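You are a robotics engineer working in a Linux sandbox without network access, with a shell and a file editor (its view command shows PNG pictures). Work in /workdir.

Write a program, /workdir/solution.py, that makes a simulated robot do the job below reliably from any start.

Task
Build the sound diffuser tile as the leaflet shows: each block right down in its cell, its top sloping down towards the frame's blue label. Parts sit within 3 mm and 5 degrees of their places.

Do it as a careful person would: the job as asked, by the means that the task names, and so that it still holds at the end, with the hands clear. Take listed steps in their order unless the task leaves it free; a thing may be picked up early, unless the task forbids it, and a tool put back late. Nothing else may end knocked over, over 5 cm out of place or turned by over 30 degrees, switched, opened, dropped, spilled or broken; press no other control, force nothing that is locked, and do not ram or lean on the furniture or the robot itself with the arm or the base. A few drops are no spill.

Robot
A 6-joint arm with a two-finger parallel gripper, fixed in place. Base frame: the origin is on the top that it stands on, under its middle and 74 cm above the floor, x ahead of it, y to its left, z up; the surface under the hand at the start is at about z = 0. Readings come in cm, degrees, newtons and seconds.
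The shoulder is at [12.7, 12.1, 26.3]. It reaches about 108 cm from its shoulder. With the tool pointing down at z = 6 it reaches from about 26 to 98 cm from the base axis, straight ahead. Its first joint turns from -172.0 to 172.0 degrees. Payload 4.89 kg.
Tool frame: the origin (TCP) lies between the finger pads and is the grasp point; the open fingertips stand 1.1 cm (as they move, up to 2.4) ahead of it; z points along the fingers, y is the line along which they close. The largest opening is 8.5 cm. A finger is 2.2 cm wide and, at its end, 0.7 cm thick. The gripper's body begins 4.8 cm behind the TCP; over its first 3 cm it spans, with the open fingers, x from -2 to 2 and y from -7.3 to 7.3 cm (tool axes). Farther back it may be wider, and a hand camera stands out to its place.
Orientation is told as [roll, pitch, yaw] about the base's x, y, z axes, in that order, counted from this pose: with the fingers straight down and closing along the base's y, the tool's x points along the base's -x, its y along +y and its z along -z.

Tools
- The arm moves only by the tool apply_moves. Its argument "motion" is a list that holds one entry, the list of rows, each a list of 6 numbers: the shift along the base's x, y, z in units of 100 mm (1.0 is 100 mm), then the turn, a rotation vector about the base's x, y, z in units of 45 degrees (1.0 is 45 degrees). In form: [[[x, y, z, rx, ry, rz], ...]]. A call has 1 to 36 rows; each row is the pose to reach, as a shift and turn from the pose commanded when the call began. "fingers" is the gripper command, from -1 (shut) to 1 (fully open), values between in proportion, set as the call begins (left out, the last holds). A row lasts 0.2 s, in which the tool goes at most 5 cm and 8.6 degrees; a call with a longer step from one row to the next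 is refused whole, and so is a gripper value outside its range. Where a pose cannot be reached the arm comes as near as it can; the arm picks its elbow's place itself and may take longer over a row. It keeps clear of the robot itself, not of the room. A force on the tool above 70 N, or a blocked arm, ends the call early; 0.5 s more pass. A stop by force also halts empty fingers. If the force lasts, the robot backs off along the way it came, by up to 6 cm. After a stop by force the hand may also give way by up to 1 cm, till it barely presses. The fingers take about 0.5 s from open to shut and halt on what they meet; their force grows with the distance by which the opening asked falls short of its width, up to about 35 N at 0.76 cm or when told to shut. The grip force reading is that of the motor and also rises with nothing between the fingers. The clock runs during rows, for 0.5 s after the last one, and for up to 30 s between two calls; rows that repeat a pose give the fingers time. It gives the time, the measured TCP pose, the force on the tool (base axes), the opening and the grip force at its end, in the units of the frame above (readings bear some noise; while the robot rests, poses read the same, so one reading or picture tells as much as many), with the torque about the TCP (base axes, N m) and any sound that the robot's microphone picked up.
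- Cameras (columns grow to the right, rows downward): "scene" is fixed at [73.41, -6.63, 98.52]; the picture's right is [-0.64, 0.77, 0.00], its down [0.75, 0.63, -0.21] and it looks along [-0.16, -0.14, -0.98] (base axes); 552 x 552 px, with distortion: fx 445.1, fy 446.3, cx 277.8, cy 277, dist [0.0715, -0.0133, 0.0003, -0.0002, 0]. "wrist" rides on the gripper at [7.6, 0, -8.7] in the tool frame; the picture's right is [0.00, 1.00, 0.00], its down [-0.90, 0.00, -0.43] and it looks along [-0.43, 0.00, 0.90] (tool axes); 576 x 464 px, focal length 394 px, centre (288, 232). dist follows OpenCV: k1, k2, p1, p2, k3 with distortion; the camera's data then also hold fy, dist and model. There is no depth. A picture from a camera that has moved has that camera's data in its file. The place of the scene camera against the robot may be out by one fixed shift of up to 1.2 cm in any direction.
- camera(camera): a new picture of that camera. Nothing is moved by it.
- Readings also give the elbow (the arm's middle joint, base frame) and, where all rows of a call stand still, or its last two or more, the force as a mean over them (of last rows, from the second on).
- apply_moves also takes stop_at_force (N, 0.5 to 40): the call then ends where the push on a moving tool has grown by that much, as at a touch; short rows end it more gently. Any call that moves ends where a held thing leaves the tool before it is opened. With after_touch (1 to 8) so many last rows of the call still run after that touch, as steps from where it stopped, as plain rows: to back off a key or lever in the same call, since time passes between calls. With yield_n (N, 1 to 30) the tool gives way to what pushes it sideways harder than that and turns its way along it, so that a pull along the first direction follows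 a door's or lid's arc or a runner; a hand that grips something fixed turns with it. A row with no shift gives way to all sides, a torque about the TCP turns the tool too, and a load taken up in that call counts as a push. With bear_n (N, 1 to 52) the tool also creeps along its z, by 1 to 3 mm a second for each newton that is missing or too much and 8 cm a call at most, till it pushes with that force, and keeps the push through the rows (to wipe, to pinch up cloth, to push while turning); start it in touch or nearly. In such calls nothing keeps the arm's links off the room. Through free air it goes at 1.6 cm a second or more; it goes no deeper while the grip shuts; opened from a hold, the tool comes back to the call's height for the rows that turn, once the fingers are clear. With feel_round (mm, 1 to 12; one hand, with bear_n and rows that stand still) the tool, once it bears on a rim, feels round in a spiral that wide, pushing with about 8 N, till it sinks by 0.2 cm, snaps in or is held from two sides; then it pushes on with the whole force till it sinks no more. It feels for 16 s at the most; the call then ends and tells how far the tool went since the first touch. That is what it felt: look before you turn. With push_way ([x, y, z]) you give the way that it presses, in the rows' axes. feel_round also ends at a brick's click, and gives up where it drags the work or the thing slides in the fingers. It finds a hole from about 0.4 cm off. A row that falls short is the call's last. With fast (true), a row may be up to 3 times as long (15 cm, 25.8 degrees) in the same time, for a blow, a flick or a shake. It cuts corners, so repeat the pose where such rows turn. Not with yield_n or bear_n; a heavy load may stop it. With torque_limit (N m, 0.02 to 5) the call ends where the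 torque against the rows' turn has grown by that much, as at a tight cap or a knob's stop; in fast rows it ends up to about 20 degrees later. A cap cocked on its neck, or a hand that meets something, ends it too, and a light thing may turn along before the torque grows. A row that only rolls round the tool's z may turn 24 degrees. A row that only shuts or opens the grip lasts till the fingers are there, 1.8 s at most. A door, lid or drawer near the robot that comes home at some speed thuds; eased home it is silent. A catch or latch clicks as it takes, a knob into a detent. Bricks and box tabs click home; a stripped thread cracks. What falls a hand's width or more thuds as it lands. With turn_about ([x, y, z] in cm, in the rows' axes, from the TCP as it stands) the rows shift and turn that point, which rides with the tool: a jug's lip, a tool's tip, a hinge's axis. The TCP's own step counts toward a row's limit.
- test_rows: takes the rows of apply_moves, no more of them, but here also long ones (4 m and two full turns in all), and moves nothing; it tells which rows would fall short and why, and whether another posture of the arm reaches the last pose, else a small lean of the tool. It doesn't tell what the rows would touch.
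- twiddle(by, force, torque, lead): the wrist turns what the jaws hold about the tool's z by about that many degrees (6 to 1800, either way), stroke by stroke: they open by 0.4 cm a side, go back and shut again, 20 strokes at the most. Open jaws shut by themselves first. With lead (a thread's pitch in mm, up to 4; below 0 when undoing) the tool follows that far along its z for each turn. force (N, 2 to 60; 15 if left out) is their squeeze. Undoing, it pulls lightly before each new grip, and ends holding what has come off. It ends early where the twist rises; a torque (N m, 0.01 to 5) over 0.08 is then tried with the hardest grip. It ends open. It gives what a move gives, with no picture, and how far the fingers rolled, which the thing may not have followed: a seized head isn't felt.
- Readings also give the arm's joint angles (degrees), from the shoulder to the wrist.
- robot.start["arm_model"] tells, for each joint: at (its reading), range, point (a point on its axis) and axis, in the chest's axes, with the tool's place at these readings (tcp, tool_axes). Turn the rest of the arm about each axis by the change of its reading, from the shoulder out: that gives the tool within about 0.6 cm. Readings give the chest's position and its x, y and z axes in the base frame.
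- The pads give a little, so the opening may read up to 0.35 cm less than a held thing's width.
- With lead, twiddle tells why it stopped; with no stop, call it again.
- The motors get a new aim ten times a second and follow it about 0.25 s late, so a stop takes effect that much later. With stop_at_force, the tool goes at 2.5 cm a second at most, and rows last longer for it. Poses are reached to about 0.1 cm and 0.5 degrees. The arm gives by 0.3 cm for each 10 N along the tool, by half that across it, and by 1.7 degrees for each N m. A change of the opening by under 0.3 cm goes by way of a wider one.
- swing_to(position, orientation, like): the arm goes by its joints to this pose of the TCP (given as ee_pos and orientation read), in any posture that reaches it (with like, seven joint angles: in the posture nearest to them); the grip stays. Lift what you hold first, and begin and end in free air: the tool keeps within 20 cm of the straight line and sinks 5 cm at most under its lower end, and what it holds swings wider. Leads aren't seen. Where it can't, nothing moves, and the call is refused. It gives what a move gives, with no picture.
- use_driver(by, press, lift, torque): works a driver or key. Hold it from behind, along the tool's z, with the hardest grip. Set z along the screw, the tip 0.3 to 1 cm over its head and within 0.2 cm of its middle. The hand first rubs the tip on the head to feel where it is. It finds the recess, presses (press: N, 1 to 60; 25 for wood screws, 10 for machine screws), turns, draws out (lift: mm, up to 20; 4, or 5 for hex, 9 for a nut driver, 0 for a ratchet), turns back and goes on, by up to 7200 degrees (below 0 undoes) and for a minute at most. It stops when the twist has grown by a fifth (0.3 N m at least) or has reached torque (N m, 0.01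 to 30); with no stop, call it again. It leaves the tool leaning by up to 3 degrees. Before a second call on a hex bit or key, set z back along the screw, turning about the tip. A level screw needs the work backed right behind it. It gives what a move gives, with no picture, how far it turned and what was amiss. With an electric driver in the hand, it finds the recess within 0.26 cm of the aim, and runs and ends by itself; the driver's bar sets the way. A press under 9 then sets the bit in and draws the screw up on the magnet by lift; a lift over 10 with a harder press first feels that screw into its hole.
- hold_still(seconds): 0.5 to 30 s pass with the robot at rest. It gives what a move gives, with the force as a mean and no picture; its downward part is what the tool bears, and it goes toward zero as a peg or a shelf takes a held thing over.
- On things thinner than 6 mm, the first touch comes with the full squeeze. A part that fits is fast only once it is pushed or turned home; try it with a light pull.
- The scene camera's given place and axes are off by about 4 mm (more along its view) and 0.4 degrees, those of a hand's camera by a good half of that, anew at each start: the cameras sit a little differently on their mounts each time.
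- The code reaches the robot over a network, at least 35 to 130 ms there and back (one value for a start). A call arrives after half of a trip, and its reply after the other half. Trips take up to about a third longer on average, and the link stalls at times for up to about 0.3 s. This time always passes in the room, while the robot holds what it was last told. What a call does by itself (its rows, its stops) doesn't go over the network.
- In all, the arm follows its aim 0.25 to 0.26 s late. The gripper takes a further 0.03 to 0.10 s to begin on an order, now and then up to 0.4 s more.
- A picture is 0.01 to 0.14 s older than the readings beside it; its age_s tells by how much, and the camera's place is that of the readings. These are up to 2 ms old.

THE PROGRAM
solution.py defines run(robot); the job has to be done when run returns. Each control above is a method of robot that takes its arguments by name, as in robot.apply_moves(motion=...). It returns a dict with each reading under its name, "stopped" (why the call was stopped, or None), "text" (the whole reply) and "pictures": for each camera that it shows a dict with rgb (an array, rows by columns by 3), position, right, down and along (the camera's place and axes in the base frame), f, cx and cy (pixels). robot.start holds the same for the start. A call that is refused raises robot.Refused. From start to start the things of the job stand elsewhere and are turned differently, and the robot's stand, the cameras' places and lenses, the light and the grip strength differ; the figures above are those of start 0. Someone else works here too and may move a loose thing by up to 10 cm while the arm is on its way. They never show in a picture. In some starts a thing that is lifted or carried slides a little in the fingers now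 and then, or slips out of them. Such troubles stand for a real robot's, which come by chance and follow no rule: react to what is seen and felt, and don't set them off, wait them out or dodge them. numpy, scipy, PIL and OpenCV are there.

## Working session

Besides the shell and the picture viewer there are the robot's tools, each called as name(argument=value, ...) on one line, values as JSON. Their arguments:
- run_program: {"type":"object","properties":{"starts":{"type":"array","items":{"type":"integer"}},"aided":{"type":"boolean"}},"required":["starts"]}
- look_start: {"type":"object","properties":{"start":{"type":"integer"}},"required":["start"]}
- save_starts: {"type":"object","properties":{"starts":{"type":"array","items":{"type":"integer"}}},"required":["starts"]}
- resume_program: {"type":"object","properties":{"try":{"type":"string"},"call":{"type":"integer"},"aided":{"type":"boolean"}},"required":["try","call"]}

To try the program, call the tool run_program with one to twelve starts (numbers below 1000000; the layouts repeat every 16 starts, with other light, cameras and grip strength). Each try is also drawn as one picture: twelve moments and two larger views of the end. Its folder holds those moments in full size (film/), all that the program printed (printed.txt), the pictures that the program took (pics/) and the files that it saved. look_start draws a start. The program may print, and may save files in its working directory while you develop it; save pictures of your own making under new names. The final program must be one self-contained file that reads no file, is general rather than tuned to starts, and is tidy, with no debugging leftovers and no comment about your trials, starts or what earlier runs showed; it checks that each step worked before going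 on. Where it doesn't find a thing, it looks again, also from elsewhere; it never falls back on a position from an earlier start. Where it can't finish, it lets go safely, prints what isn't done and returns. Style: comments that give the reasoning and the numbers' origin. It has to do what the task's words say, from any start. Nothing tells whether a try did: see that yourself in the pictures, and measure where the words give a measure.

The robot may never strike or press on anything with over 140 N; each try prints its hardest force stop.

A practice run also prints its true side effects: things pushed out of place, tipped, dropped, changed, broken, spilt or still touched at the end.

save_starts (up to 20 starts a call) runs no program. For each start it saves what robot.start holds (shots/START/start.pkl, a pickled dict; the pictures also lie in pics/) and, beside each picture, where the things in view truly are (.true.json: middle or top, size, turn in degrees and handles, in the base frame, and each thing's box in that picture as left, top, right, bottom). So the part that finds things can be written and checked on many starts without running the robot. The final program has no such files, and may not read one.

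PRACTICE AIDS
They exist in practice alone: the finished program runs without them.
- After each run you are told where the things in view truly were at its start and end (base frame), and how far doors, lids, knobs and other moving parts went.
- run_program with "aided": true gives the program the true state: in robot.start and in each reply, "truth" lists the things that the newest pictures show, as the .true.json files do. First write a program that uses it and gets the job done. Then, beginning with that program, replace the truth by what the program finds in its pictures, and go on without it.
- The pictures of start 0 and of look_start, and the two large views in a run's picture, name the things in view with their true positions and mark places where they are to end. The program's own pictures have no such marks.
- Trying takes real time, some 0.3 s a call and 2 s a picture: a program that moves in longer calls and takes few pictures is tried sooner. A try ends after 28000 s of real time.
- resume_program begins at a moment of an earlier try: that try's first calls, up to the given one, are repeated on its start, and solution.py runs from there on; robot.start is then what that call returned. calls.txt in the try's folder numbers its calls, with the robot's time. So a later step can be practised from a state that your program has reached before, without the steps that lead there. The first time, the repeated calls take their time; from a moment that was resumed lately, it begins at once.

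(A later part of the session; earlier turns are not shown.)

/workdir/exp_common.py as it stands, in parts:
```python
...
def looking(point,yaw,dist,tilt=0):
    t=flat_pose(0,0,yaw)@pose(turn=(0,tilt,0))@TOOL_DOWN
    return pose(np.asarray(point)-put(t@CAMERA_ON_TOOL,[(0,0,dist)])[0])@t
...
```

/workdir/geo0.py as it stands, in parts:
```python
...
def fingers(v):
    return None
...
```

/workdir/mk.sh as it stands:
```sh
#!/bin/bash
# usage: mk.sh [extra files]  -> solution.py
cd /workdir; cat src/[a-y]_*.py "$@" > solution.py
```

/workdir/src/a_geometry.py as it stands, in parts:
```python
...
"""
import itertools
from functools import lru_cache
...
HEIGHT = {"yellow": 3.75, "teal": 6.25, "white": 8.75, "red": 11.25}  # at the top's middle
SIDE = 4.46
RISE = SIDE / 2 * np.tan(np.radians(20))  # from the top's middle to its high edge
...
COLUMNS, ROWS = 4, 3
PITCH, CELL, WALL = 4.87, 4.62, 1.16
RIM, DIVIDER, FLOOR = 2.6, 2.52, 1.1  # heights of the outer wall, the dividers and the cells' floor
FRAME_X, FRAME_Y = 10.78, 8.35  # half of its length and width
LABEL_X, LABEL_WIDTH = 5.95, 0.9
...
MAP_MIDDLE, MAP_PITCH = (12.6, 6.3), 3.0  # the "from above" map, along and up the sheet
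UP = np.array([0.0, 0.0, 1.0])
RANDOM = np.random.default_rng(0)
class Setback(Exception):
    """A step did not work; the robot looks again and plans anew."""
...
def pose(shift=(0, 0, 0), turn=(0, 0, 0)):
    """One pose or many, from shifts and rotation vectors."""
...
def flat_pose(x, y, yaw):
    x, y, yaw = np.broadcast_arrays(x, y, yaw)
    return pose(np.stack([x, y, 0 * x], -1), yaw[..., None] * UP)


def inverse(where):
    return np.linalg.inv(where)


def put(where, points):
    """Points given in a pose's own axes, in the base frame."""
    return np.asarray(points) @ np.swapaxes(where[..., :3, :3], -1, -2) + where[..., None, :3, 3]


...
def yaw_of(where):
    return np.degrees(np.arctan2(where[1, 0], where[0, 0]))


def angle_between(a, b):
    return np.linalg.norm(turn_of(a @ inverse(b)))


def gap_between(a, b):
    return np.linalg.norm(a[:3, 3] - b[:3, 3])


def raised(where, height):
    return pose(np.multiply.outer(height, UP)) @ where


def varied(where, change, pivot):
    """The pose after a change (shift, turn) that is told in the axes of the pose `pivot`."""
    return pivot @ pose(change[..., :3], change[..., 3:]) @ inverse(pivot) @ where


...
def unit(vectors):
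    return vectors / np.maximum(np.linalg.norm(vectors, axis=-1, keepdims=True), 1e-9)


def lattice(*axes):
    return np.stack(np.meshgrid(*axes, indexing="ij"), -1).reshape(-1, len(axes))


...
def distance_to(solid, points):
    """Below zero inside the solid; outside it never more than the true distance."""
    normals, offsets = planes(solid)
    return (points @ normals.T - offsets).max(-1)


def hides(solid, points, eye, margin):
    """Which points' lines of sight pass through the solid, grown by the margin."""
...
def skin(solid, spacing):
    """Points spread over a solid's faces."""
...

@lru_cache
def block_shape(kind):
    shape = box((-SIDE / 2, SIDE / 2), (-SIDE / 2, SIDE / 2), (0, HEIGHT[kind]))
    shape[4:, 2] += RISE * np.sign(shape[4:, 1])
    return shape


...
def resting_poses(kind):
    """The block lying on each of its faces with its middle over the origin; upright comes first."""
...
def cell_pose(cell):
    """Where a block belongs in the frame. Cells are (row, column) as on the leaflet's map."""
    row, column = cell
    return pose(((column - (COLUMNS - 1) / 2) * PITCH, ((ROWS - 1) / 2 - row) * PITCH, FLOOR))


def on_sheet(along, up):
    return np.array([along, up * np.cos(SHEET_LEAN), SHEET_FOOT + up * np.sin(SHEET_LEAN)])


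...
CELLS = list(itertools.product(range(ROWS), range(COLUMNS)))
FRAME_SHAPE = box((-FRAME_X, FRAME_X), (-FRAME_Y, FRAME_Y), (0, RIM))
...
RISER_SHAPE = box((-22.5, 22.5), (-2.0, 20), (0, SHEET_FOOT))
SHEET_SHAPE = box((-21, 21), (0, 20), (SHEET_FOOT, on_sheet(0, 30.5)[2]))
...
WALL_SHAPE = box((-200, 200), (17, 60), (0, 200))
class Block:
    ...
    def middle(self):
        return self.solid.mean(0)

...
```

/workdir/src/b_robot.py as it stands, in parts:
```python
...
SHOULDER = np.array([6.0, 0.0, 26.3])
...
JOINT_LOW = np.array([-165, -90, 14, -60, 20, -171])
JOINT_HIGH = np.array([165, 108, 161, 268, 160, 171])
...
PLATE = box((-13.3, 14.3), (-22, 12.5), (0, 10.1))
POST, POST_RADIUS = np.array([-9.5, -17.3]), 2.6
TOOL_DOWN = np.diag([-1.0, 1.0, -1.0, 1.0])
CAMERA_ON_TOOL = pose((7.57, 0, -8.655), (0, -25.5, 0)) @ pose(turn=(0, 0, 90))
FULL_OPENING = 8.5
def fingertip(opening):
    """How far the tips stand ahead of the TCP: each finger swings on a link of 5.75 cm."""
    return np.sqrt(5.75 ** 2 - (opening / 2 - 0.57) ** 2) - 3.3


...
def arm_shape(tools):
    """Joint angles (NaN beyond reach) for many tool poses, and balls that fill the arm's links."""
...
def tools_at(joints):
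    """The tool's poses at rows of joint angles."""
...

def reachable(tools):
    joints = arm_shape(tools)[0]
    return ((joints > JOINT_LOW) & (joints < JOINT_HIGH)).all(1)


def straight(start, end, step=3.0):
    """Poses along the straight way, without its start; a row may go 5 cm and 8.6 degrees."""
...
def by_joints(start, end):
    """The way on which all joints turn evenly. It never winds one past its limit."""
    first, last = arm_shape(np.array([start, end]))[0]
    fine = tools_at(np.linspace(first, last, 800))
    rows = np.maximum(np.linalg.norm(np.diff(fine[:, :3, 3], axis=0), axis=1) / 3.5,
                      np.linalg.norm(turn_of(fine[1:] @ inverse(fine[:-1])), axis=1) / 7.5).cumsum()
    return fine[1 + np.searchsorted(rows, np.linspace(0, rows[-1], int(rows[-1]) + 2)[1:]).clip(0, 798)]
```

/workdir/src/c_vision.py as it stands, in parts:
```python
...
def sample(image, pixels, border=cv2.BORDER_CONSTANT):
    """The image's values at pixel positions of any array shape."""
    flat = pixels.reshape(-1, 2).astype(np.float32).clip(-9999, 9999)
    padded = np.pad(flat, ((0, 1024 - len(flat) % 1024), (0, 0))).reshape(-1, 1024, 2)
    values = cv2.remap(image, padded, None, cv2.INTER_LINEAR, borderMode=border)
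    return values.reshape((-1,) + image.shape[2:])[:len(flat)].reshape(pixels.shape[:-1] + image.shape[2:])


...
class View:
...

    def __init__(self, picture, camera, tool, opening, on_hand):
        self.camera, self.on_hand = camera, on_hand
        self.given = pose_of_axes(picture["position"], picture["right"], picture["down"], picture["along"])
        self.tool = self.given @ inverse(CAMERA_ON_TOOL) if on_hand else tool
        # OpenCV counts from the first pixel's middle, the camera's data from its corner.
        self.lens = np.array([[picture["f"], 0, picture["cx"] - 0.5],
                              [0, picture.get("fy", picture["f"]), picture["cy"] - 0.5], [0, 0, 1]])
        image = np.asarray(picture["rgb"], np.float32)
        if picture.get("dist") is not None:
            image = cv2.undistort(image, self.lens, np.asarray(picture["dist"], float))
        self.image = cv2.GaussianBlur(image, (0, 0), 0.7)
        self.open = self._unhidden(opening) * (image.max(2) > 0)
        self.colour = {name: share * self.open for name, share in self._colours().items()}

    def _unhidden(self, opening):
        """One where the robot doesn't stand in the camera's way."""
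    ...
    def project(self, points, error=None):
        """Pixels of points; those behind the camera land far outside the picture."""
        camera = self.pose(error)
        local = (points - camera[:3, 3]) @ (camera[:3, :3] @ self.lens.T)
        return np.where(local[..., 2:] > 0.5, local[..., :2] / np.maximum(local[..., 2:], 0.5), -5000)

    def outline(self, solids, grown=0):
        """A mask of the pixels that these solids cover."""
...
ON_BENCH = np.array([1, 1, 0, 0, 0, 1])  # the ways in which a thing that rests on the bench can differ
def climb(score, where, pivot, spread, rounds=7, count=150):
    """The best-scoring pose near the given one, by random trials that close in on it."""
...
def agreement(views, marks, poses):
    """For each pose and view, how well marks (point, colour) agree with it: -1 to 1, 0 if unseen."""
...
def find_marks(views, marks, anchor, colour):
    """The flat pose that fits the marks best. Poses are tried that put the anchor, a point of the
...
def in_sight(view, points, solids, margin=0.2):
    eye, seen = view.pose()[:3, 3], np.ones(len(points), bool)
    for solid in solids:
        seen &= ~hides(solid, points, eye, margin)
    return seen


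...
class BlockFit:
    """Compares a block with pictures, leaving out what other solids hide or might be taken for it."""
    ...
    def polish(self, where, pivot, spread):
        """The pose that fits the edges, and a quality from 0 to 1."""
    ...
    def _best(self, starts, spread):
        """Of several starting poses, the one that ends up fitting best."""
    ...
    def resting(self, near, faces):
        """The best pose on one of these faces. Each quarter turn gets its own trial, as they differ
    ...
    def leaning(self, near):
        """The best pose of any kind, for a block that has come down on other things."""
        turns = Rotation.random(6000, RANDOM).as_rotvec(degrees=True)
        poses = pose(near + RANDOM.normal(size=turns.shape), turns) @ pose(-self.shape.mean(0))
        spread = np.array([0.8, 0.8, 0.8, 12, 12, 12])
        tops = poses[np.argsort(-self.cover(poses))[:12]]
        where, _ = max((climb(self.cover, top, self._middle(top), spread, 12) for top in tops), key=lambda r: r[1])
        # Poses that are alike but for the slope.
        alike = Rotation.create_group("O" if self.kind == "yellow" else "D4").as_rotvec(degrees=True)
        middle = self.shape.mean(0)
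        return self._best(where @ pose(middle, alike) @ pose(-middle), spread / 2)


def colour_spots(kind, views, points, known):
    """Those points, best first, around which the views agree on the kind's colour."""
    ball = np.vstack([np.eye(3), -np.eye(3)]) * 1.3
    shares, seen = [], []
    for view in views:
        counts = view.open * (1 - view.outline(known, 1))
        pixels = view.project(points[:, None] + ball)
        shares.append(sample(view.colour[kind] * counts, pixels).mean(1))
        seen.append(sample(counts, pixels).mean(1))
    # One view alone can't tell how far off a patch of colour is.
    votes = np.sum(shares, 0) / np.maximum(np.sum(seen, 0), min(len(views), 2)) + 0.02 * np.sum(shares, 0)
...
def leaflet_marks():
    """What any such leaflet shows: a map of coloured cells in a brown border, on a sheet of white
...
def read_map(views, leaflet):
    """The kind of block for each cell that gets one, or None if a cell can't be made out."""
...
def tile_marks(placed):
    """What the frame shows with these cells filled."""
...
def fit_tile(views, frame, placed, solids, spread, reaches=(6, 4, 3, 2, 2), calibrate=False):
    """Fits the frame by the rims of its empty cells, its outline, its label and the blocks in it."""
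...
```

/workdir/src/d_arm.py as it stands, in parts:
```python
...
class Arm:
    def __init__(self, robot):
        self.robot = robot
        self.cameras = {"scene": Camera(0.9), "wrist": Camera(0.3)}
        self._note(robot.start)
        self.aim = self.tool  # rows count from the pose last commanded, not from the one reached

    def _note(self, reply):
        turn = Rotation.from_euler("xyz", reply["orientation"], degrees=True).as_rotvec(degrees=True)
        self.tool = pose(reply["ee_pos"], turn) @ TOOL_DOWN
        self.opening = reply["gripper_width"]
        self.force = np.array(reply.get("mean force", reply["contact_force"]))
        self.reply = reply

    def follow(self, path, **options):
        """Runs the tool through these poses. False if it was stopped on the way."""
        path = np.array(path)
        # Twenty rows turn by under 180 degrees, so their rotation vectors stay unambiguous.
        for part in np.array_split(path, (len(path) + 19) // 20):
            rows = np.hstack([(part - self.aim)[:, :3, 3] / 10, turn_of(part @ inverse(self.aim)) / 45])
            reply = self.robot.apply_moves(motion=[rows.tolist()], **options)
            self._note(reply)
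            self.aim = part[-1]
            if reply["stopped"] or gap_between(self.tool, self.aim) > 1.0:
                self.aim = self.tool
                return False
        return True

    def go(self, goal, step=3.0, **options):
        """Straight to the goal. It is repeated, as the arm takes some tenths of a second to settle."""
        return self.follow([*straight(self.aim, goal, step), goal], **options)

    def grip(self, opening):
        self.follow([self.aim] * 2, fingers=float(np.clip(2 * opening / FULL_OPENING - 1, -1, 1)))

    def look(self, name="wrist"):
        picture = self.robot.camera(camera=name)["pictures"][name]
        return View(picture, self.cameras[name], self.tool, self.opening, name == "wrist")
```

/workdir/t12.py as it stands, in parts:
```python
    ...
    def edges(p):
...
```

```bash
cd /workdir; sed -i 's/RIM, DIVIDER, FLOOR = 2.6, 2.52, 1.1 /RIM, DIVIDER, FLOOR = 2.6, 2.52, 1.05 /; s/^import itertools$/import itertools\nfrom collections import namedtuple/' src/a_geometry.py
python3 - <<'E'
p='/workdir/src/b_robot.py'; s=open(p).read()
s=s.replace('''def reachable(tools):
    joints = arm_shape(tools)[0]
    return ((joints > JOINT_LOW) & (joints < JOINT_HIGH)).all(1)
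''','''def reachable(tools, spare=0):
    joints = arm_shape(tools)[0]
    return ((joints > JOINT_LOW + spare) & (joints < JOINT_HIGH - spare)).all(1)
''')
s=s.replace('''@lru_cache
def hand_points(opening):
    """Points on the fingers, the gripper's body, the camera and its bracket."""
''','''@lru_cache
def hand_points(opening):
    """Points on the fingers, the gripper's body, the camera and its bracket."""
''')
open(p,'w').write(s)
p='/workdir/src/c_vision.py'; s=open(p).read()
s=s.replace("def __init__(self, picture, camera, tool, opening, on_hand):","def __init__(self, picture, camera, tool, opening, on_hand, covered=()):")
s=s.replace("self.open = self._unhidden(opening) * (image.max(2) > 0)","self.open = self._unhidden(opening) * (image.max(2) > 0) * (1 - self.outline(covered, 6))")
s=s.replace('''        return self._best(where @ pose(middle, alike) @ pose(-middle), spread / 2)
''','''        return self._best(where @ pose(middle, alike) @ pose(-middle), spread / 2)

    def any_pose(self, near):
        """Upright if that fits well, else lying, else leaning. The freer fits have to do better, as
        they can mimic the others."""
        where, quality = self.resting(near, [0])
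        for handicap, fit in ((0.03, lambda: self.resting(near, range(1, 6))), (0.1, lambda: self.leaning(near))):
            if quality < 0.78:
                other, its_quality = fit()
                if its_quality > quality + handicap:
                    where, quality = other, its_quality
        return where, quality
''')
open(p,'w').write(s)
p='/workdir/src/d_arm.py'; s=open(p).read()
s=s.replace('''    def look(self, name="wrist"):''','''    def look(self, name="wrist", covered=()):''').replace('name == "wrist")','name == "wrist", covered)')
s=s.replace('''            if reply["stopped"] or gap_between(self.tool, self.aim) > 1.0:
                self.aim = self.tool
                return False
''','''            if reply["stopped"] or "bear_n" in options or gap_between(self.tool, self.aim) > 1.0:
                self.aim = self.tool
                return False
''')
open(p,'w').write(s)
E
cat > src/e_plan.py <<'E'


# ---------------------------------------------------------------------------------------------
# Planning.

SAFE_HEIGHT = 14.0  # above a block wherever it may have been put, and the bench's other things
HOVER = 8.0  # how far short of a grip the hand stops to look; the whole block is then in view
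PLAY_TO_TAKE, PLAY_TO_LEAVE = 1.0, 0.5  # between each open finger and the block

Grip = namedtuple("Grip", "pose width cost")  # the tool's pose in the block's own axes
Move = namedtuple("Move", "block grip goal cell")  # without a cell, the goal is a place on the bench


def room(tools, points, solids):
    """The least distance that the arm and these points of the hand keep from the solids and the bench."""
    tools = np.reshape(tools, (-1, 4, 4))
    if not reachable(tools).all():
        return -np.inf
    _, balls, radii = arm_shape(tools)
    least = 4.0  # more makes no difference
    for cloud, size in ((put(tools, points), 0), (balls, radii)):
        from_post = np.linalg.norm(cloud[..., :2] - POST, axis=-1) - POST_RADIUS
        least = min(least, (np.minimum(cloud[..., 2], from_post) - size).min())
        low, high = cloud.min(1) - np.max(size) - least, cloud.max(1) + np.max(size) + least
        for solid in solids:
            near = ((low < solid.max(0)) & (high > solid.min(0))).all(1)
            if near.any():
                least = min(least, (distance_to(solid, cloud[near]) - size).min())
    return least


def way_out(tool, points, height):
    """The pose above this one at which the points are that high, drawn in if the arm can't reach it."""
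    rise = max(0, height - put(tool, points)[:, 2].min())
    inwards = unit((SHOULDER - tool[:3, 3]) * (1, 1, 0))
    options = pose(rise * UP + np.outer((0, 3, 7, 15), inwards)) @ tool
    return options[reachable(options).argmax()]


def route(start, goal, points, solids):
    """A clear path that goes up, across and down, or None."""
    margin = min(1.2, room(start, points, solids), room(goal, points, solids)) - 0.3
    for height in SAFE_HEIGHT + np.array([1, 4, 9, 16, 25]):
        first, last = way_out(start, points, height), way_out(goal, points, height)
        if reachable(np.array([first, last])).all():
            up, across, down = straight(start, first), by_joints(first, last), straight(last, goal)
            if (put(across, points)[..., 2].min() > SAFE_HEIGHT and room(across, points, solids) > max(margin, 0.5)
                    and room([*up, *down], points, solids) > margin):
                return np.concatenate([up, across, down])
    return None


def viewpoints(target, distance, side, now, points, solids):
    """Clear tool poses from which the hand camera sees the target, best those from the given side."""
    yaw, lean, farther = lattice(np.arange(0, 360, 15), (-30, -15, 0, 12, 24), (1, 1.3)).T
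    tools = flat_pose(0, 0, yaw) @ pose(turn=np.outer(lean, (0, 1, 0))) @ TOOL_DOWN
    cameras = tools @ CAMERA_ON_TOOL
    rays = cameras[:, :3, :3] @ unit(np.array([0, -0.12, 1]))  # the fingers hide the picture's lower part
    eyes = target - distance * farther[:, None] * rays
    tools = pose(eyes - cameras[:, :3, 3]) @ tools
    turning = abs(arm_shape(tools)[0] - arm_shape(now[None])[0]).max(1)
    cost = np.degrees(np.arccos((-rays @ unit(side)).clip(-1, 1))) + 0.03 * turning + 0.15 * abs(lean) + 40 * farther
    for k in sorted(np.flatnonzero(reachable(tools, 4)), key=cost.__getitem__):
        if (put(tools[k], points)[:, 2].min() > SAFE_HEIGHT and room(tools[k], points, solids) > 3
                and not any(hides(solid, np.array([target - 5 * rays[k]]), eyes[k], 0) for solid in solids)):
            yield tools[k]


@lru_cache
def grips(kind):
    """Ways to hold a block. Best are the two sides beside the slope, which are equally high. The
    shallow grip is for the tile: it ends 0.35 cm above a neighbour that is one size shorter. A grip
    across the corners is the last resort for a block that is hard to get at."""
    found = []
    for around, tilt, (depth, cost) in itertools.product(range(0, 360, 45), range(-165, 181, 15),
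                                                         ((1.6, 0), (0.75, 5), (HEIGHT[kind] / 2, 12))):
        width, extra = {90: (4.5, 0), 0: (4.5, 20)}.get(around % 180, (6.3, 100))
        if (extra and depth < 1) or (width > 5 and abs(tilt) > 60):
            continue
        # The fingertips reach 1 cm beyond a point on the block's axis.
        at = pose((0, 0, HEIGHT[kind] - depth), around * UP) @ pose(turn=(0, tilt, 0)) @ TOOL_DOWN
        grip = Grip(at @ pose((0, 0, 1.0 - fingertip(width))), width, cost + extra)
        if distance_to(block_shape(kind), put(grip.pose, hand_points(width + 1))).min() > 0.3:
            found.append(grip)
    return found


def tilt_of(tool):
    return np.degrees(np.arccos(np.clip(-tool[2, 2], -1, 1)))


def backed_off(tool, distance):
    return tool @ pose(np.multiply.outer(distance, -UP))


def has_room(where, grip, play, solids, margin):
    """Whether the hand can come to a block at that pose, and leave with it or without it."""
    tool = where @ grip.pose
    empty, loaded = backed_off(tool, np.linspace(0, HOVER, 5)), raised(tool, np.linspace(0, 4, 3))
    return (tilt_of(tool) < 65 and reachable(np.concatenate([empty, loaded]), 2.5).all()
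            and room(loaded, hand_points(grip.width), solids) > 0.25
            and room(empty, hand_points(grip.width + 2 * play), solids) > margin)


class Bench:
    """What the robot knows of its surroundings, and what it can do there."""

    def __init__(self):
        self.leaflet = self.frame = None
        self.plan, self.placed = {}, {}  # the kind of block for each cell, and in each cell
        self.loose, self.views = [], []
        self.caprice = 0  # random cost, so that a way that has failed isn't taken again and again

    @property
    def furniture(self):
        return [PLATE] + [put(self.leaflet, shape) for shape in (RISER_SHAPE, SHEET_SHAPE, WALL_SHAPE)]

    def blocks(self, *without):
        seated = [Block(kind, self.frame @ cell_pose(cell)) for cell, kind in self.placed.items()]
        return seated + [block for block in self.loose if block not in without]

    def solids(self, *without):
        return self.furniture + [put(self.frame, FRAME_SHAPE)] + [block.solid for block in self.blocks(*without)]

    def open_cells(self):
        """The cells still to be filled, in the leaflet's order."""
        return [cell for kind in HEIGHT for cell in self.plan if self.plan[cell] == kind and cell not in self.placed]

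    def block_fit(self, kind, views, near, without=None):
        lookalikes = [block.solid for block in self.blocks(without) if block.kind == kind]
        return BlockFit(kind, views, near, self.solids(without), lookalikes + [put(self.leaflet, SHEET_SHAPE)])

    def find_blocks(self, held):
        """Finds the loose blocks in the survey's views. False if some that are needed are missing."""
        self.loose = []
        wanted = [self.plan[cell] for cell in self.open_cells()]
        if held:
            wanted.remove(held.kind)
        area = put(self.leaflet, lattice(np.arange(-66, 67), np.arange(-60, 17), [0]))
        # White comes last, as other things look like it; fallen blocks are sought only if some are missing.
        for fallen, kind in itertools.product((False, True), ("red", "teal", "yellow", "white")):
            if kind not in wanted:
                continue
            heights = np.arange(SIDE / 2, 12, 1.5) if fallen else [HEIGHT[kind] / 2]
            points = np.concatenate([area + height * UP for height in heights])
            on_tile = distance_to(put(self.frame, FRAME_SHAPE), points * (1, 1, 0)) < 1
            points = points[((points[:, 2] < 6) | on_tile) & np.all([distance_to(solid, points) > 1 for solid in self.solids()], 0)]
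            known = [put(self.leaflet, SHEET_SHAPE)] + [block.solid for block in self.blocks()]
            found = []
            for spot in colour_spots(kind, self.views, points, known):
                if all(distance_to(block.solid, spot) > 0.5 for block in self.loose):
                    fit = self.block_fit(kind, self.views, spot)
                    where, quality = fit.any_pose(spot) if fallen else fit.resting(spot, [0])
                    if quality > 0.66:
                        found.append((quality, Block(kind, where)))
                        self.loose.append(found[-1][1])
            for _, block in sorted(found, key=lambda result: -result[0]):
                if kind in wanted:
                    wanted.remove(kind)
                else:
                    self.loose.remove(block)
        return not wanted

    def free_spots(self, block):
        """Places on bare wood, with room all round for the hand; the nearest come first."""
        spots = put(self.leaflet, lattice(np.arange(-45, 46, 3), np.arange(-48, -11, 3), [0]))
        reach = np.linalg.norm(spots[:, :2] - SHOULDER[:2], axis=1)
        gaps = np.min([distance_to(solid, spots + UP) for solid in self.solids(block)], 0)
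        patches = (spots[:, None] + lattice(*[np.arange(-6, 7, 2)] * 2, [0])).reshape(-1, 3)
        wood = seen = 0
        for view in self.views:
            visible = in_sight(view, patches, self.solids(), 0.5)
            wood = wood + visible * sample(view.colour["wood"], view.project(patches))
            seen = seen + visible * sample(view.open, view.project(patches))
        bare = (wood > 0.6 * np.maximum(seen, 1)).reshape(len(spots), -1).mean(1) > 0.95
        cost = np.linalg.norm(spots - block.middle, axis=1) + np.linalg.norm(spots - self.frame[:3, 3], axis=1) - 4 * gaps.clip(0, 10)
        cost += self.caprice * RANDOM.random(len(spots))
        return [spots[k] for k in np.argsort(cost) if bare[k] and gaps[k] > 6.5 and 38 < reach[k] < 82]

    def ways_to_take(self, block, *ignored):
        """The grips that can be had on a block where it is, best first."""
        solids = self.solids(block, *ignored)
        ranked = sorted(grips(block.kind), key=lambda grip: grip.cost + 1.5 * tilt_of(block.pose @ grip.pose)
                        + self.caprice * RANDOM.random())
        return (grip for grip in ranked if has_room(block.pose, grip, PLAY_TO_TAKE, solids, 0.5))

    def fits_cell(self, kind, grip, goal, solids):
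        """Whether a block that is held so can be lowered into its cell; the push has to be nearly along the fingers."""
        shaft = put(raised(goal, np.array([2.0, 8.0])), skin(block_shape(kind), 2.0))
        return (grip.width < 5 and tilt_of(goal @ grip.pose) < 32
                and min(distance_to(solid, shaft).min() for solid in self.furniture) > 0.3
                and has_room(goal, grip, PLAY_TO_LEAVE, solids, 0.25))

    def move_to_cell(self, block, ways):
        for grip in ways:
            for cell in self.open_cells():
                goal = self.frame @ cell_pose(cell)
                if self.plan[cell] == block.kind and self.fits_cell(block.kind, grip, goal, self.solids(block)):
                    return Move(block, grip, goal, cell)
        return None

    def move_aside(self, block, ways, keep_clear=()):
        """A move that stands the block up at a free spot, where it can be gripped anew from straight
        above. A block that is upside down is first laid on a side."""
        solids, ways = self.solids(block) + list(keep_clear), list(itertools.islice(ways, 16))
        spots = [spot for spot in self.free_spots(block) if all(distance_to(solid, spot + UP) > 6.5 for solid in keep_clear)]
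        faces = [rest for rest in resting_poses(block.kind) if rest[2, 2] > min(block.pose[2, 2] + 0.5, 0.9)]
        best_grips = [grip for grip in grips(block.kind) if grip.cost == 5 and tilt_of(grip.pose) < 1]
        for rest, grip in itertools.product(faces, ways):
            if tilt_of(rest @ grip.pose) > 62:
                continue
            for spot in spots[:10]:
                goals = flat_pose(spot[0], spot[1], np.arange(0, 360, 20.0)) @ rest
                turning = abs(arm_shape(goals @ grip.pose)[0] - arm_shape((block.pose @ grip.pose)[None])[0]).sum(1)
                for goal in goals[np.argsort(turning)]:
                    if has_room(goal, grip, PLAY_TO_TAKE, solids, 0.5) and (
                            rest[2, 2] < 0.9 or all(has_room(goal, best, PLAY_TO_TAKE, solids, 0.7) for best in best_grips)):
                        return Move(block, grip, goal, None)
        return None

    def next_move(self):
        """Sets in a block of the kind that is due if it can; else makes that possible."""
        kind = self.plan[self.open_cells()[0]]
        due = sorted((block for block in self.loose if block.kind == kind),
                     key=lambda block: gap_between(block.pose, self.frame) + self.caprice * RANDOM.random())
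        # Whatever has fallen on the tile goes first.
        for block in self.loose:
            if distance_to(put(self.frame, FRAME_SHAPE), skin(block.solid, 1.0) * (1, 1, 0)).min() < -0.5:
                due.insert(0, block)
                move = self.move_aside(block, self.ways_to_take(block))
                if move:
                    return move
        for choose in (self.move_to_cell, self.move_aside):
            for block in due:
                move = block.kind == kind and choose(block, self.ways_to_take(block))
                if move:
                    return move
        for block in due:
            neighbours = [other for other in self.loose if other is not block and gap_between(other.pose, block.pose) < 16]
            for other in sorted(neighbours, key=lambda other: gap_between(other.pose, block.pose)):
                move = self.move_aside(other, self.ways_to_take(other), [block.solid, other.solid])
                if move:
                    return move
        raise Setback(f"no {kind} block can be gripped")

    def frame_has_room(self, frame):
        """Whether every open cell could be filled from straight above with the frame at that pose."""
        return all(any(self.fits_cell(self.plan[cell], grip, frame @ cell_pose(cell), self.furniture)
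                       for grip in grips(self.plan[cell]) if grip.cost == 5 and tilt_of(grip.pose) < 1)
                   for cell in self.open_cells())

    def better_frame_pose(self):
        """The nearest pose of the frame that has room, with 0.4 cm to spare towards the leaflet."""
        changes = lattice((0, -2, 2), np.arange(-12, 0, 0.5), [0], [0], [0], (0, -8, 8, -16, 16))
        cost = np.linalg.norm(changes[:, :2], axis=1) + 0.04 * abs(changes[:, 5])
        pivot = flat_pose(*self.frame[:2, 3], yaw_of(self.leaflet))
        for change in changes[np.argsort(cost)]:
            if self.frame_has_room(varied(self.frame, change, pivot)):
                goal = varied(self.frame, change - (0, 0.4, 0, 0, 0, 0), pivot)
                if self.frame_has_room(goal):
                    return goal
        raise Setback("there is no room for the hand over the frame")

    def wall_grip(self, goal):
        """A tool pose in the frame's axes that pinches its outer wall at an empty cell, as far
        ahead in the way of the pull as may be."""
        solids = self.furniture + [block.solid for block in self.blocks()]
        options = []
        for (row, column), flip in itertools.product(CELLS, (0, 180)):
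            x, y = cell_pose((row, column))[:2, 3]
            if (row, column) not in self.placed:
                if row in (0, ROWS - 1):
                    options.append(flat_pose(x, np.sign(y) * (FRAME_Y - WALL / 2), flip))
                if column in (0, COLUMNS - 1):
                    options.append(flat_pose(np.sign(x) * (FRAME_X - WALL / 2), y, 90 + flip))
        pull = (inverse(self.frame) @ goal)[:3, 3]
        for option in sorted(options, key=lambda option: -unit(option[:3, 3]) @ pull):
            grip = raised(option @ TOOL_DOWN, FLOOR + 0.45 + fingertip(WALL))
            tools = np.concatenate([raised(frame @ grip, np.linspace(0, HOVER, 5)) for frame in (self.frame, goal)])
            if reachable(tools, 2.5).all() and room(tools, hand_points(3.0), solids) > 0.6:
                return grip
        raise Setback("the frame can't be gripped")
E
cat > src/f_job.py <<'E'


# ---------------------------------------------------------------------------------------------
# The job.

class Job:
    def __init__(self, robot):
        self.arm, self.bench = Arm(robot), Bench()
        self.held = None  # the block in the fingers, with its pose in the tool's axes
        self.width = 0  # of the grip on it

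    # Moving and looking.

    def hand(self):
        points = hand_points(round(self.arm.opening, 1))
        return np.vstack([points, skin(self.held.solid, 1.5)]) if self.held else points

    def travel(self, *goals):
        """Goes to the first of the goals to which there is a clear way."""
        for goal in goals:
            path = route(self.arm.aim, goal, self.hand(), self.bench.solids())
            if path is not None:
                if not self.arm.follow([*path, goal]):
                    raise Setback("the arm was stopped on its way")
                return
        raise Setback("there is no clear way")

    def look_at(self, target, distance, side):
        """A view of the hand camera; the side is told in the leaflet's axes."""
        options = viewpoints(target, distance, self.bench.leaflet[:3, :3] @ side, self.arm.aim, self.hand(), self.bench.solids())
        self.travel(*itertools.islice(options, 4))
        return self.look()

    def look(self, name="wrist"):
        return self.arm.look(name, [put(self.arm.tool, self.held.solid)] if self.held else [])

    def find_frame(self, views):
        """Where the frame roughly is, by its colours."""
        frame, agrees = find_marks(views, tile_marks(self.bench.placed), (0, LABEL_WIDTH / 2 - FRAME_Y, RIM), "blue")
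        return frame if agrees > 0.55 else None

    def fit_frame(self, views, hidden_by=(), reaches=(6, 4, 3, 2, 2), calibrate=False):
        """Where the frame exactly is, by its edges."""
        bench = self.bench
        solids = bench.furniture + [block.solid for block in bench.loose] + list(hidden_by)
        frame, support = fit_tile(views, bench.frame, bench.placed, solids, ON_BENCH * (0.5, 0.5, 0, 0, 0, 2), reaches, calibrate)
        note("frame", support, (inverse(bench.frame) @ frame)[:2, 3], angle_between(frame, bench.frame))
        if support < 0.5:
            raise Setback("the frame is not where it was")
        bench.frame = frame

    def get_bearings(self):
        """Finds the leaflet and the frame in the scene camera's picture. The arm is drawn in and held
        high, where it is clear of whatever stands on the bench, and swung aside if it hides them."""
        arm, bench = self.arm, self.bench
        arm.go(way_out(arm.aim, self.hand(), 38), fingers=1)
        swing, views = arm_shape(arm.aim[None])[0][0, 0], []
        for aside in (0, 35, -35, 70, -70):
            lookout = tools_at(np.array([[np.clip(swing + aside, -95, 95), -24, 108, 84, 90, 0]]))[0]
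            arm.follow([*by_joints(arm.aim, lookout), lookout])
            views.append(arm.look("scene"))
            if aside:
                views.append(arm.look())
            bench.leaflet, agrees = find_marks(views, leaflet_marks(), on_sheet(*MAP_MIDDLE), "yellow teal red")
            bench.frame = self.find_frame(views)
            note("bearings", aside, agrees, bench.frame is not None)
            if agrees > 0.6 and bench.frame is not None:
                return views
        raise Setback("the leaflet and the frame can't be found")

    def calibrate(self, scene_views):
        """Views of the frame from several sides and distances tell how the hand camera truly sits.
        The scene camera's place is then put right by the frame as well."""
        bench, rough = self.bench, self.bench.frame
        sides = ((34, (-0.4, -0.2, 1)), (30, (0, -0.6, 1)), (30, (0.4, 0, 1)), (25, (0, 0.15, 1)))
        views = [self.look_at(rough[:3, 3] + RIM * UP, distance, side) for distance, side in sides]
        bench.frame = self.find_frame(views)
        if bench.frame is None:
            raise Setback("the frame is not where it was")
        self.fit_frame(views, reaches=(10, 6, 4, 3, 2, 2), calibrate=True)
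        scene, shift = scene_views[0], bench.frame[:3, 3] - rough[:3, 3]
        scene.camera.error[:3] += shift @ scene.given[:3, :3]
        fit_tile([view for view in scene_views if not view.on_hand], bench.frame, {}, bench.furniture, np.zeros(6), (3, 2, 2), True)
        bench.leaflet = pose(shift) @ bench.leaflet
        note("cameras", self.arm.cameras["wrist"].error, scene.camera.error)

    def read_leaflet(self):
        bench, marks = self.bench, leaflet_marks()
        for side in ((0, -0.9, 1), (-0.5, -1.2, 1), (0.5, -0.6, 1)):
            view = self.look_at(put(bench.leaflet, [on_sheet(5, 9)])[0], 42, side)
            leaflet, agrees = climb(lambda poses: agreement([view], marks, poses)[:, 0], bench.leaflet,
                                    bench.leaflet @ pose(on_sheet(*MAP_MIDDLE)), ON_BENCH * (0.7, 0.7, 0, 0, 0, 1.5), 10)
            plan = read_map([view], leaflet)
            note("leaflet", agrees, leaflet[:2, 3], yaw_of(leaflet), plan and "".join(plan.get(c, "-")[0] for c in CELLS))
            if agrees > 0.55 and plan:
                bench.leaflet, bench.plan = leaflet, plan
                return
        raise Setback("the leaflet can't be read")

    def survey(self):
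        """Looks over the whole bench for the frame and the loose blocks; from other places, if some are missing."""
        bench = self.bench
        bench.views = []
        for attempt in range(3):
            stops = sorted((-30, 0, 30), key=lambda x: gap_between(bench.leaflet @ pose((x, 0, 0)), self.arm.aim))
            for x in sorted(stops, reverse=stops[0] > 0):
                stray = RANDOM.uniform(-1, 1, (2, 3)) * (1, 1, 0) * min(attempt + bench.caprice / 20, 1)
                target = put(bench.leaflet, [(x * (1 + 0.25 * attempt), -19, 3) + 9 * stray[0]])[0]
                bench.views.append(self.look_at(target, 52, (0, -0.3, 1) + 0.5 * stray[1]))
                if x:
                    bench.views.append(self.look("scene"))
            close = [view for view in bench.views if view.on_hand]
            frame = self.find_frame(close)
            if frame is not None:
                bench.frame, bench.loose = frame, []
                self.fit_frame(close)
                done = bench.find_blocks(self.held)
                note("survey", done, [(b.kind[0], *b.middle.round(1), round(yaw_of(b.pose)), b.upright) for b in bench.loose])
                if done:
                    return
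        if frame is None:
            raise Setback("the frame can't be found")

    # Handling.

    def examine(self, block):
        """A close look at a block. False if it stands so differently that the grip must be planned anew."""
        where, quality = self.bench.block_fit(block.kind, [self.look()], block.middle, block).any_pose(block.middle)
        note("examine", block.kind, quality, gap_between(where, block.pose), angle_between(where, block.pose))
        if quality < 0.6:
            raise Setback(f"a {block.kind} block is not where it was")
        as_planned = gap_between(where, block.pose) < 0.5 and angle_between(where, block.pose) < 5
        block.pose = where
        return as_planned

    def take(self, block, grip):
        arm, bench = self.arm, self.bench
        self.travel(backed_off(block.pose @ grip.pose, HOVER))
        if not self.examine(block):
            return
        tool = block.pose @ grip.pose
        arm.go(backed_off(tool, HOVER - 1), opening=grip.width + 2 * PLAY_TO_TAKE)
        if not arm.go(tool, 0.5, stop_at_force=6):
            raise Setback("the fingers met something")
        # Someone may have moved the block while the hand came down.
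        fit = bench.block_fit(block.kind, [self.look()], block.middle, block)
        where, quality = fit.polish(block.pose, pose(block.middle), ON_BENCH * (0.3, 0.3, 0, 0, 0, 2))
        note("before closing", quality, gap_between(where, block.pose))
        if quality < 0.55:
            raise Setback(f"a {block.kind} block is not where it was")
        arm.grip(0)
        if abs(arm.opening - grip.width) > 0.5:
            raise Setback("the grip failed")
        bench.loose.remove(block)
        self.held, self.width = Block(block.kind, inverse(arm.tool) @ where), grip.width
        if not arm.go(raised(arm.aim, 3.5), 1.0):
            raise Setback("the block was lost in lifting it")

    def check_hold(self):
        """Measures how the block sits in the fingers: it can slide along the pads and swing between them."""
        view = self.arm.look()
        where = view.tool @ self.held.pose
        pads = view.tool @ pose((0, 0, 1.2))
        fit = self.bench.block_fit(self.held.kind, [view], put(view.tool, self.held.solid).mean(0))
        fit.solids = []  # nothing comes between the camera and what the hand holds
        spread = np.array([0.3, 0.08, 0.3, 0.5, 3, 0.5])
        found, quality = fit.polish(where, pads, spread)
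        if quality < 0.8:
            slid, _ = climb(fit.cover, where, pads, spread * (2, 1, 2, 1, 4, 1 + self.width - 4.5), 12)
            found, quality = max((found, quality), fit.polish(slid, pads, spread), key=lambda result: result[1])
        note("hold", quality, (inverse(pads) @ found @ inverse(where) @ pads)[:3, 3], angle_between(found, where))
        if quality < 0.55:
            raise Setback("the block in the fingers can't be made out")
        self.held.pose = inverse(view.tool) @ found
        return view

    def current_grip(self):
        return Grip(inverse(self.held.pose), self.width, 0)

    def let_go(self, play):
        self.arm.grip(self.arm.opening + 2 * play)
        self.held = None
        self.arm.go(backed_off(self.arm.aim, HOVER), 1.5)

    def set_in(self, cell):
        """Lowers the held block into its cell. The cell is only 1.2 mm wider than the block, and the
        arm is good to about 1 mm, so where the block lands on the rim the hand feels round for the cell."""
        arm, bench, kind = self.arm, self.bench, self.held.kind
        tops = [FLOOR + HEIGHT[other] + RISE for at, other in bench.placed.items() if abs(np.subtract(at, cell)).max() < 2]
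        above = max([RIM, *tops]) + 1.5 - FLOOR

        def seat(height=0.0):
            return raised(bench.frame @ cell_pose(cell) @ inverse(self.held.pose), height)

        def proud():
            return (arm.tool @ self.held.pose)[2, 3] - FLOOR

        self.travel(seat(above))
        for _ in range(4):
            view = self.check_hold()
            self.fit_frame([view], [put(view.tool, self.held.solid)])
            if not bench.fits_cell(kind, self.current_grip(), bench.frame @ cell_pose(cell), bench.solids()):
                return
            # Slowly over the last stretch, as a stop by force comes a quarter of a second late.
            start, rim = seat(above - 0.5), seat(RIM - FLOOR + 0.4)
            arm.follow([*straight(arm.aim, start, 0.5), start, *straight(start, rim, 0.5), *straight(rim, seat(-0.3), 0.25)], stop_at_force=5)
            first = proud()
            if 0.25 < proud() < RIM - FLOOR + 0.3 and arm.opening > 3:
                arm.follow([arm.aim] * 10, bear_n=12, feel_round=4, push_way=[0, 0, -1])
            note("in", cell, first, proud(), arm.force)
            if arm.opening < 3:
                raise Setback("the block slipped out")
            if proud() < 0.25:
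                self.let_go(PLAY_TO_LEAVE)
                return self.check_seat(cell, kind)
            arm.go(raised(arm.aim, above - proud()), 1.0)
        raise Setback("the block doesn't go into its cell")

    def check_seat(self, cell, kind):
        bench, view = self.bench, self.look()
        block = Block(kind, bench.frame @ cell_pose(cell))
        self.fit_frame([view], [block.solid])
        seat = bench.frame @ cell_pose(cell)
        where, quality = bench.block_fit(kind, [view], block.middle).polish(seat, seat, np.array([0.05, 0.05, 0.3, 2, 2, 1]))
        note("seat", quality, (inverse(seat) @ where)[:3, 3], angle_between(where, seat))
        if quality < 0.55 or gap_between(where, seat) > 0.3 or angle_between(where, seat) > 5:
            raise Setback("the block is not right down in its cell")
        bench.placed[cell] = kind

    def set_down(self, goal):
        arm, kind = self.arm, self.held.kind
        self.travel(raised(goal @ inverse(self.held.pose), 3.5))
        self.check_hold()
        tool = goal @ inverse(self.held.pose)
        if room(tool, hand_points(self.width), []) < 0.1:
            return
        near = raised(tool, 0.8)
        arm.follow([*straight(arm.aim, near, 0.5), *straight(near, raised(tool, -0.4), 0.2)], stop_at_force=4)
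        landed = Block(kind, arm.tool @ self.held.pose)
        note("down", landed.solid[:, 2].min())
        if arm.opening < 3 or landed.solid[:, 2].min() > 0.5:
            raise Setback("the block didn't reach the bench")
        self.let_go(PLAY_TO_TAKE)
        self.bench.loose.append(Block(kind, goal))

    def pull_frame(self):
        """Draws the frame out from the leaflet's riser by its wall, just as far as the hand needs."""
        arm, bench = self.arm, self.bench
        goal = bench.better_frame_pose()
        swept = put(straight(bench.frame, goal, 1.0), FRAME_SHAPE)
        note("pull", gap_between(goal, bench.frame), angle_between(goal, bench.frame))
        for block in bench.loose:
            if min(distance_to(solid, skin(block.solid, 1.0)).min() for solid in swept) < 0.6:
                move = bench.move_aside(block, bench.ways_to_take(block), swept)
                if not move:
                    raise Setback("a block is in the frame's way")
                return self.carry_out(move)
        grip = bench.wall_grip(goal)
        self.travel(raised(bench.frame @ grip, HOVER))
        self.fit_frame([self.look()])
        arm.go(raised(bench.frame @ grip, HOVER - 1), opening=3.0)
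        if not arm.go(bench.frame @ grip, 0.5, stop_at_force=6):
            raise Setback("the fingers met something")
        self.fit_frame([self.look()])
        arm.grip(0)
        pulled = abs(arm.opening - WALL) < 0.4 and arm.go(goal @ grip, 0.4, stop_at_force=20)
        self.let_go(0.8)
        if not pulled:
            raise Setback("the frame didn't come along")
        bench.frame = goal
        self.fit_frame([self.look()], reaches=(12, 8, 4, 3, 2, 2))

    def carry_out(self, move):
        if not self.held:
            self.take(move.block, move.grip)
        if self.held and move.cell:
            self.set_in(move.cell)
        elif self.held:
            self.set_down(move.goal)

    def step(self):
        bench = self.bench
        if self.held:
            self.check_hold()
            block, ways = Block(self.held.kind, self.arm.tool @ self.held.pose), [self.current_grip()]
            due = block.kind == bench.plan[bench.open_cells()[0]] and bench.caprice < 40
            move = (due and bench.move_to_cell(block, ways)) or bench.move_aside(block, ways)
            if not move:
                raise Setback("there is no place for the block")
            self.carry_out(move)
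        elif not bench.frame_has_room(bench.frame):
            self.pull_frame()
        else:
            self.carry_out(bench.next_move())

    def back_away(self):
        """After a setback: frees the fingers unless they hold a block, and gets them up from the work."""
        arm = self.arm
        if self.held and abs(arm.opening - self.width) > 1.0:
            self.held = None
        if self.held:
            arm.go(way_out(arm.aim, self.hand(), 4), 1.0)
            return
        if put(arm.aim, self.hand())[:, 2].min() < SAFE_HEIGHT:
            if arm.squeezing:
                arm.grip(arm.opening + 2 * PLAY_TO_LEAVE)
            way = backed_off(arm.aim, np.arange(1, HOVER + 1))
            arm.follow([arm.aim, *way[reachable(way)]])
            arm.go(way_out(arm.aim, self.hand(), SAFE_HEIGHT))
        arm.grip(FULL_OPENING)

    def build(self):
        bench, sure = self.bench, False
        self.calibrate(self.get_bearings())
        self.read_leaflet()
        for _ in range(60):
            try:
                if not sure:
                    self.survey()
                    sure = True
                if not bench.open_cells():
                    return
                filled = len(bench.placed)
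                self.step()
                if len(bench.placed) > filled:
                    bench.caprice = 0
            except Setback as reason:
                print(f"Looking again: {reason}.")
                note("SETBACK", reason, self.arm.reply["stopped"])
                sure, bench.caprice = False, bench.caprice + 10
                if bench.caprice > 80:
                    raise
                self.back_away()


def run(robot):
    job = Job(robot)
    try:
        job.build()
    except Setback as reason:
        print(f"Giving up: {reason}.")
    job.back_away()
    print("Cells not filled:", job.bench.open_cells())
E
python3 - <<'E'
p='/workdir/src/d_arm.py'; s=open(p).read()
s=s.replace('''    def follow(self, path, **options):
        """Runs the tool through these poses. False if it was stopped on the way."""
        path = np.array(path)
''','''    def follow(self, path, opening=None, **options):
        """Runs the tool through these poses. False if it was stopped on the way."""
        path = np.array(path)
        if opening is not None:
            options["fingers"] = float(np.clip(2 * opening / FULL_OPENING - 1, -1, 1))
            self.squeezing = opening == 0
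''')
s=s.replace("self.follow([self.aim] * 2, fingers=float(np.clip(2 * opening / FULL_OPENING - 1, -1, 1)))","self.follow([self.aim] * 2, opening)")
s=s.replace('''        self._note(robot.start)
''','''        self._note(robot.start)
        self.squeezing = False
''')
open(p,'w').write(s)
p='/workdir/src/f_job.py'; s=open(p).read()
s=s.replace("self.hand(), 38), fingers=1)","self.hand(), 38), opening=FULL_OPENING)")
open(p,'w').write(s)
E
cat > dbg.py <<'E'


import time as _t
np.set_printoptions(precision=2, suppress=True, linewidth=250, legacy='1.25')
_T0 = _t.time(); _ARM = []
def note(*a):
    with open('log.txt', 'a') as f:
        print(f"{_t.time()-_T0:.0f}s t={_ARM[-1].reply['time'] if _ARM else 0:.0f}", *[f"{x:.2f}" if isinstance(x, (float, np.floating)) else x for x in a], file=f)
_init = Arm.__init__
def _i(self, robot): _init(self, robot); _ARM.append(self)
Arm.__init__ = _i
E
./mk.sh dbg.py; python3 -c "
exec(open('dev.py').read())
t=time.time(); print([len(grips(k)) for k in HEIGHT],len(hand_points(4.5)),time.time()-t)
print(tools_at(np.array([[0,-24,108,84,90,0]]))[0])
"
```

```text
[312, 312, 282, 246] 990 0.16482067108154297
[[-1.   -0.    0.   37.7 ]
 [ 0.    1.    0.   13.4 ]
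 [-0.    0.   -1.   45.02]
 [ 0.    0.    0.    1.  ]]
```

run_program(starts=[2])

```text
start 2: the program ran to its end; ended at 415 s after 195 calls; force stops 0; side effects: none; picture: runs/009_start2/film.png
truly, at the start (base frame, cm): diffuser frame middle [55.5, -33.4, 1.3], turned 176.0 degrees; short diffuser block middle [70.4, -11.3, 2.3], turned -84.0 degrees; short diffuser block middle [43.1, -10.9, 2.3], turned -173.0 degrees; medium diffuser block middle [49.2, -19.6, 3.5], turned 1.0 degrees; medium diffuser block middle [80.6, -5.7, 3.5], turned -102.0 degrees; medium diffuser block middle [36.6, -31.2, 3.5], turned 63.0 degrees; tall diffuser block middle [72.9, -39.0, 4.8], turned 82.0 degrees; tall diffuser block middle [27.0, -41.5, 4.8], turned -61.0 degrees; tall diffuser block middle [83.7, -42.5, 4.8], turned -10.0 degrees; tallest diffuser block middle [36.9, -40.1, 6.0], turned -36.0 degrees; tallest diffuser block middle [88.3, -29.4, 6.0], turned -64.0 degrees
truly, at the end (base frame, cm): diffuser frame middle [55.6, -33.2, 1.3], turned 177.0 degrees; short diffuser block middle [58.3, -28.5, 3.4], turned 177.0 degrees; short diffuser block middle [57.7, -38.1, 3.4], turned 177.0 degrees; medium diffuser block middle [48.0, -37.6, 4.6], turned 177.0 degrees; medium diffuser block middle [63.2, -28.8, 4.6], turned 177.0 degrees; medium diffuser block middle [53.2, -33.1, 4.6], turned 177.0 degrees; tall diffuser block middle [62.6, -38.5, 5.9], turned 177.0 degrees; tall diffuser block middle [48.3, -32.7, 5.9], turned 177.0 degrees; tall diffuser block middle [53.4, -28.2, 5.9], turned 177.0 degrees; tallest diffuser block middle [52.8, -37.9, 7.1], turned 177.0 degrees; tallest diffuser block middle [58.0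, -33.3, 7.1], turned 177.0 degrees; leaflet middle [58.4, -57.2, 20.3], turned -179.0 degrees
Cells not filled: []
```

```bash
cd /workdir; cat runs/009_start2/log.txt | cut -c1-400
```

```text
5s t=3 bearings 0 0.72 True
22s t=20 frame 0.87 [ 0.25 -0.13] 0.60
22s t=20 cameras [-0.08  0.07  0.1  -0.18  0.03 -0.15] [ 0.38 -0.12 -0.82  0.2   0.1  -0.52]
30s t=28 leaflet 0.73 [ 58.44 -47.99] -179.95 wyrt-rtwtyw-
44s t=37 frame 0.76 [ 0.06 -0.11] 2.11
50s t=37 survey True [('r', 88.3, -29.3, 5.6, -63, True), ('r', 37.0, -40.1, 5.6, -37, True), ('t', 49.2, -19.6, 3.1, -88, True), ('t', 36.7, -31.2, 3.1, 63, True), ('y', 43.1, -10.9, 1.9, -174, True), ('w', 83.8, -42.4, 4.4, -8, True), ('w', 72.9, -39.0, 4.4, 82, True), ('w', 27.1, -41.5, 4.4, -62, True), ('t', 80.8, -5.5, 3.1, 76, True), ('y', 70.3, -11.3, 1.9, -83, True)]
59s t=48 examine yellow 0.79 0.06 0.41
64s t=53 before closing 0.78 0.07
75s t=60 hold 0.79 [ 0.   -0.06 -0.02] 2.47
75s t=60 frame 0.84 [0.   0.03] 0.09
108s t=80 in (0, 1) 1.36 -0.01 [-0.12  0.09  7.21]
114s t=84 frame 0.87 [ 0.07 -0.09] 1.11
114s t=84 seat 0.88 [ 0.   -0.01  0.  ] 0.54
120s t=89 examine yellow 0.95 0.17 1.64
125s t=94 before closing 0.68 0.03
138s t=103 hold 0.76 [-0.    0.11  0.07] 0.50
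138s t=103 frame 0.74 [-0.05 -0.04] 0.03
139s t=103 hold 0.79 [ 0.02  0.02 -0.02] 0.56
145s t=107 hold 0.77 [-0.03  0.03  0.03] 0.43
148s t=110 down -0.10
154s t=115 examine yellow 0.76 0.27 1.68
160s t=120 before closing 0.75 0.04
170s t=127 hold 0.79 [-0.04 -0.01  0.05] 0.26
170s t=127 frame 0.76 [ 0.02 -0.01] 0.01
174s t=130 in (2, 1) 0.03 0.03 [-0.2 -0.1  1.1]
179s t=134 frame 0.77 [-0.01  0.01] 0.09
179s t=134 seat 0.86 [-0.01 -0.02  0.11] 0.87
183s t=138 examine teal 0.84 0.03 89.83
188s t=142 examine teal 0.85 0.00 0.40
193s t=147 before closing 0.74 0.03
208s t=158 hold 0.92 [0.01 0.07 0.06] 0.83
208s t=158 frame 0.86 [ 0.06 -0.02] 0.04
213s t=162 in (0, 3) -0.00 -0.00 [-0.3  0.   1.2]
215s t=165 frame 0.86 [ 0.01 -0.03] 0.11
215s t=165 seat 0.92 [-0.01  0.   -0.04] 0.33
220s t=172 examine teal 0.85 0.09 0.65
225s t=177 before closing 0.72 0.01
242s t=189 hold 0.85 [0.02 0.09 0.07] 1.05
242s t=189 frame 0.81 [-0.03  0.04] 0.01
254s t=197 in (1, 2) 1.15 -0.04 [-0.79  1.08  5.09]
258s t=200 frame 0.84 [-0.05 -0.02] 0.05
258s t=200 seat 0.93 [-0.01  0.02 -0.01] 0.52
265s t=207 examine teal 0.89 0.22 177.23
267s t=208 examine teal 0.88 0.02 0.09
272s t=213 before closing 0.80 0.03
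282s t=221 hold 0.95 [-0.   -0.01  0.11] 0.68
282s t=221 frame 0.71 [-0.04 -0.02] 0.07
289s t=226 in (2, 0) -0.01 -0.01 [-0.5 -1.1  0.6]
293s t=229 frame 0.74 [-0.03 -0.05] 0.20
293s t=229 seat 0.94 [-0.01 -0.01 -0.07] 0.51
296s t=233 examine white 0.91 0.02 0.15
299s t=238 before closing 0.80 0.06
309s t=246 hold 0.95 [ 0.06 -0.07  0.04] 0.89
309s t=246 frame 0.74 [0.05 0.03] 0.04
353s t=267 in (0, 0) 1.31 -0.01 [ 0.   -0.08  6.64]
358s t=271 frame 0.70 [-0.13  0.1 ] 0.40
358s t=271 seat 0.98 [ 0.03  0.02 -0.04] 0.97
364s t=278 examine white 0.82 0.08 0.86
369s t=283 before closing 0.70 0.02
384s t=293 hold 0.92 [0.09 0.16 0.01] 1.01
384s t=293 frame 0.74 [ 0.02 -0.07] 0.02
394s t=302 in (2, 2) 1.34 0.01 [ 0.14 -0.98  5.27]
398s t=305 frame 0.67 [-0.02  0.  ] 0.00
398s t=305 seat 0.94 [0.01 0.   0.05] 0.56
402s t=310 examine white 0.79 0.12 1.20
407s t=315 before closing 0.66 0.01
419s t=324 hold 0.97 [0.07 0.07 0.02] 1.01
419s t=324 frame 0.71 [ 0.05 -0.05] 0.08
428s t=331 in (1, 3) 0.07 0.07 [ 0.  -0.8 -0.2]
432s t=334 frame 0.68 [0.01 0.02] 0.02
432s t=334 seat 0.98 [0.02 0.01 0.05] 0.35
436s t=340 examine red 0.91 0.06 1.51
441s t=345 before closing 0.83 0.02
453s t=355 hold 0.97 [0.03 0.02 0.09] 0.42
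453s t=355 frame 0.76 [-0.02  0.04] 0.17
483s t=380 in (0, 2) 1.25 -0.22 [-0.43 -0.12  6.22]
488s t=384 frame 0.69 [-0.01 -0.1 ] 0.28
488s t=384 seat 0.87 [0.02 0.   0.01] 0.14
491s t=388 examine red 0.90 0.05 0.08
497s t=393 before closing 0.83 0.04
511s t=402 hold 0.98 [0.07 0.06 0.08] 0.29
511s t=402 frame 0.74 [-0. -0.] 0.02
522s t=410 in (1, 1) -0.02 -0.02 [-0.5 -0.1  0.2]
526s t=413 frame 0.70 [-0. -0.] 0.01
526s t=413 seat 0.90 [-0.01 -0.02 -0.08] 0.34
```

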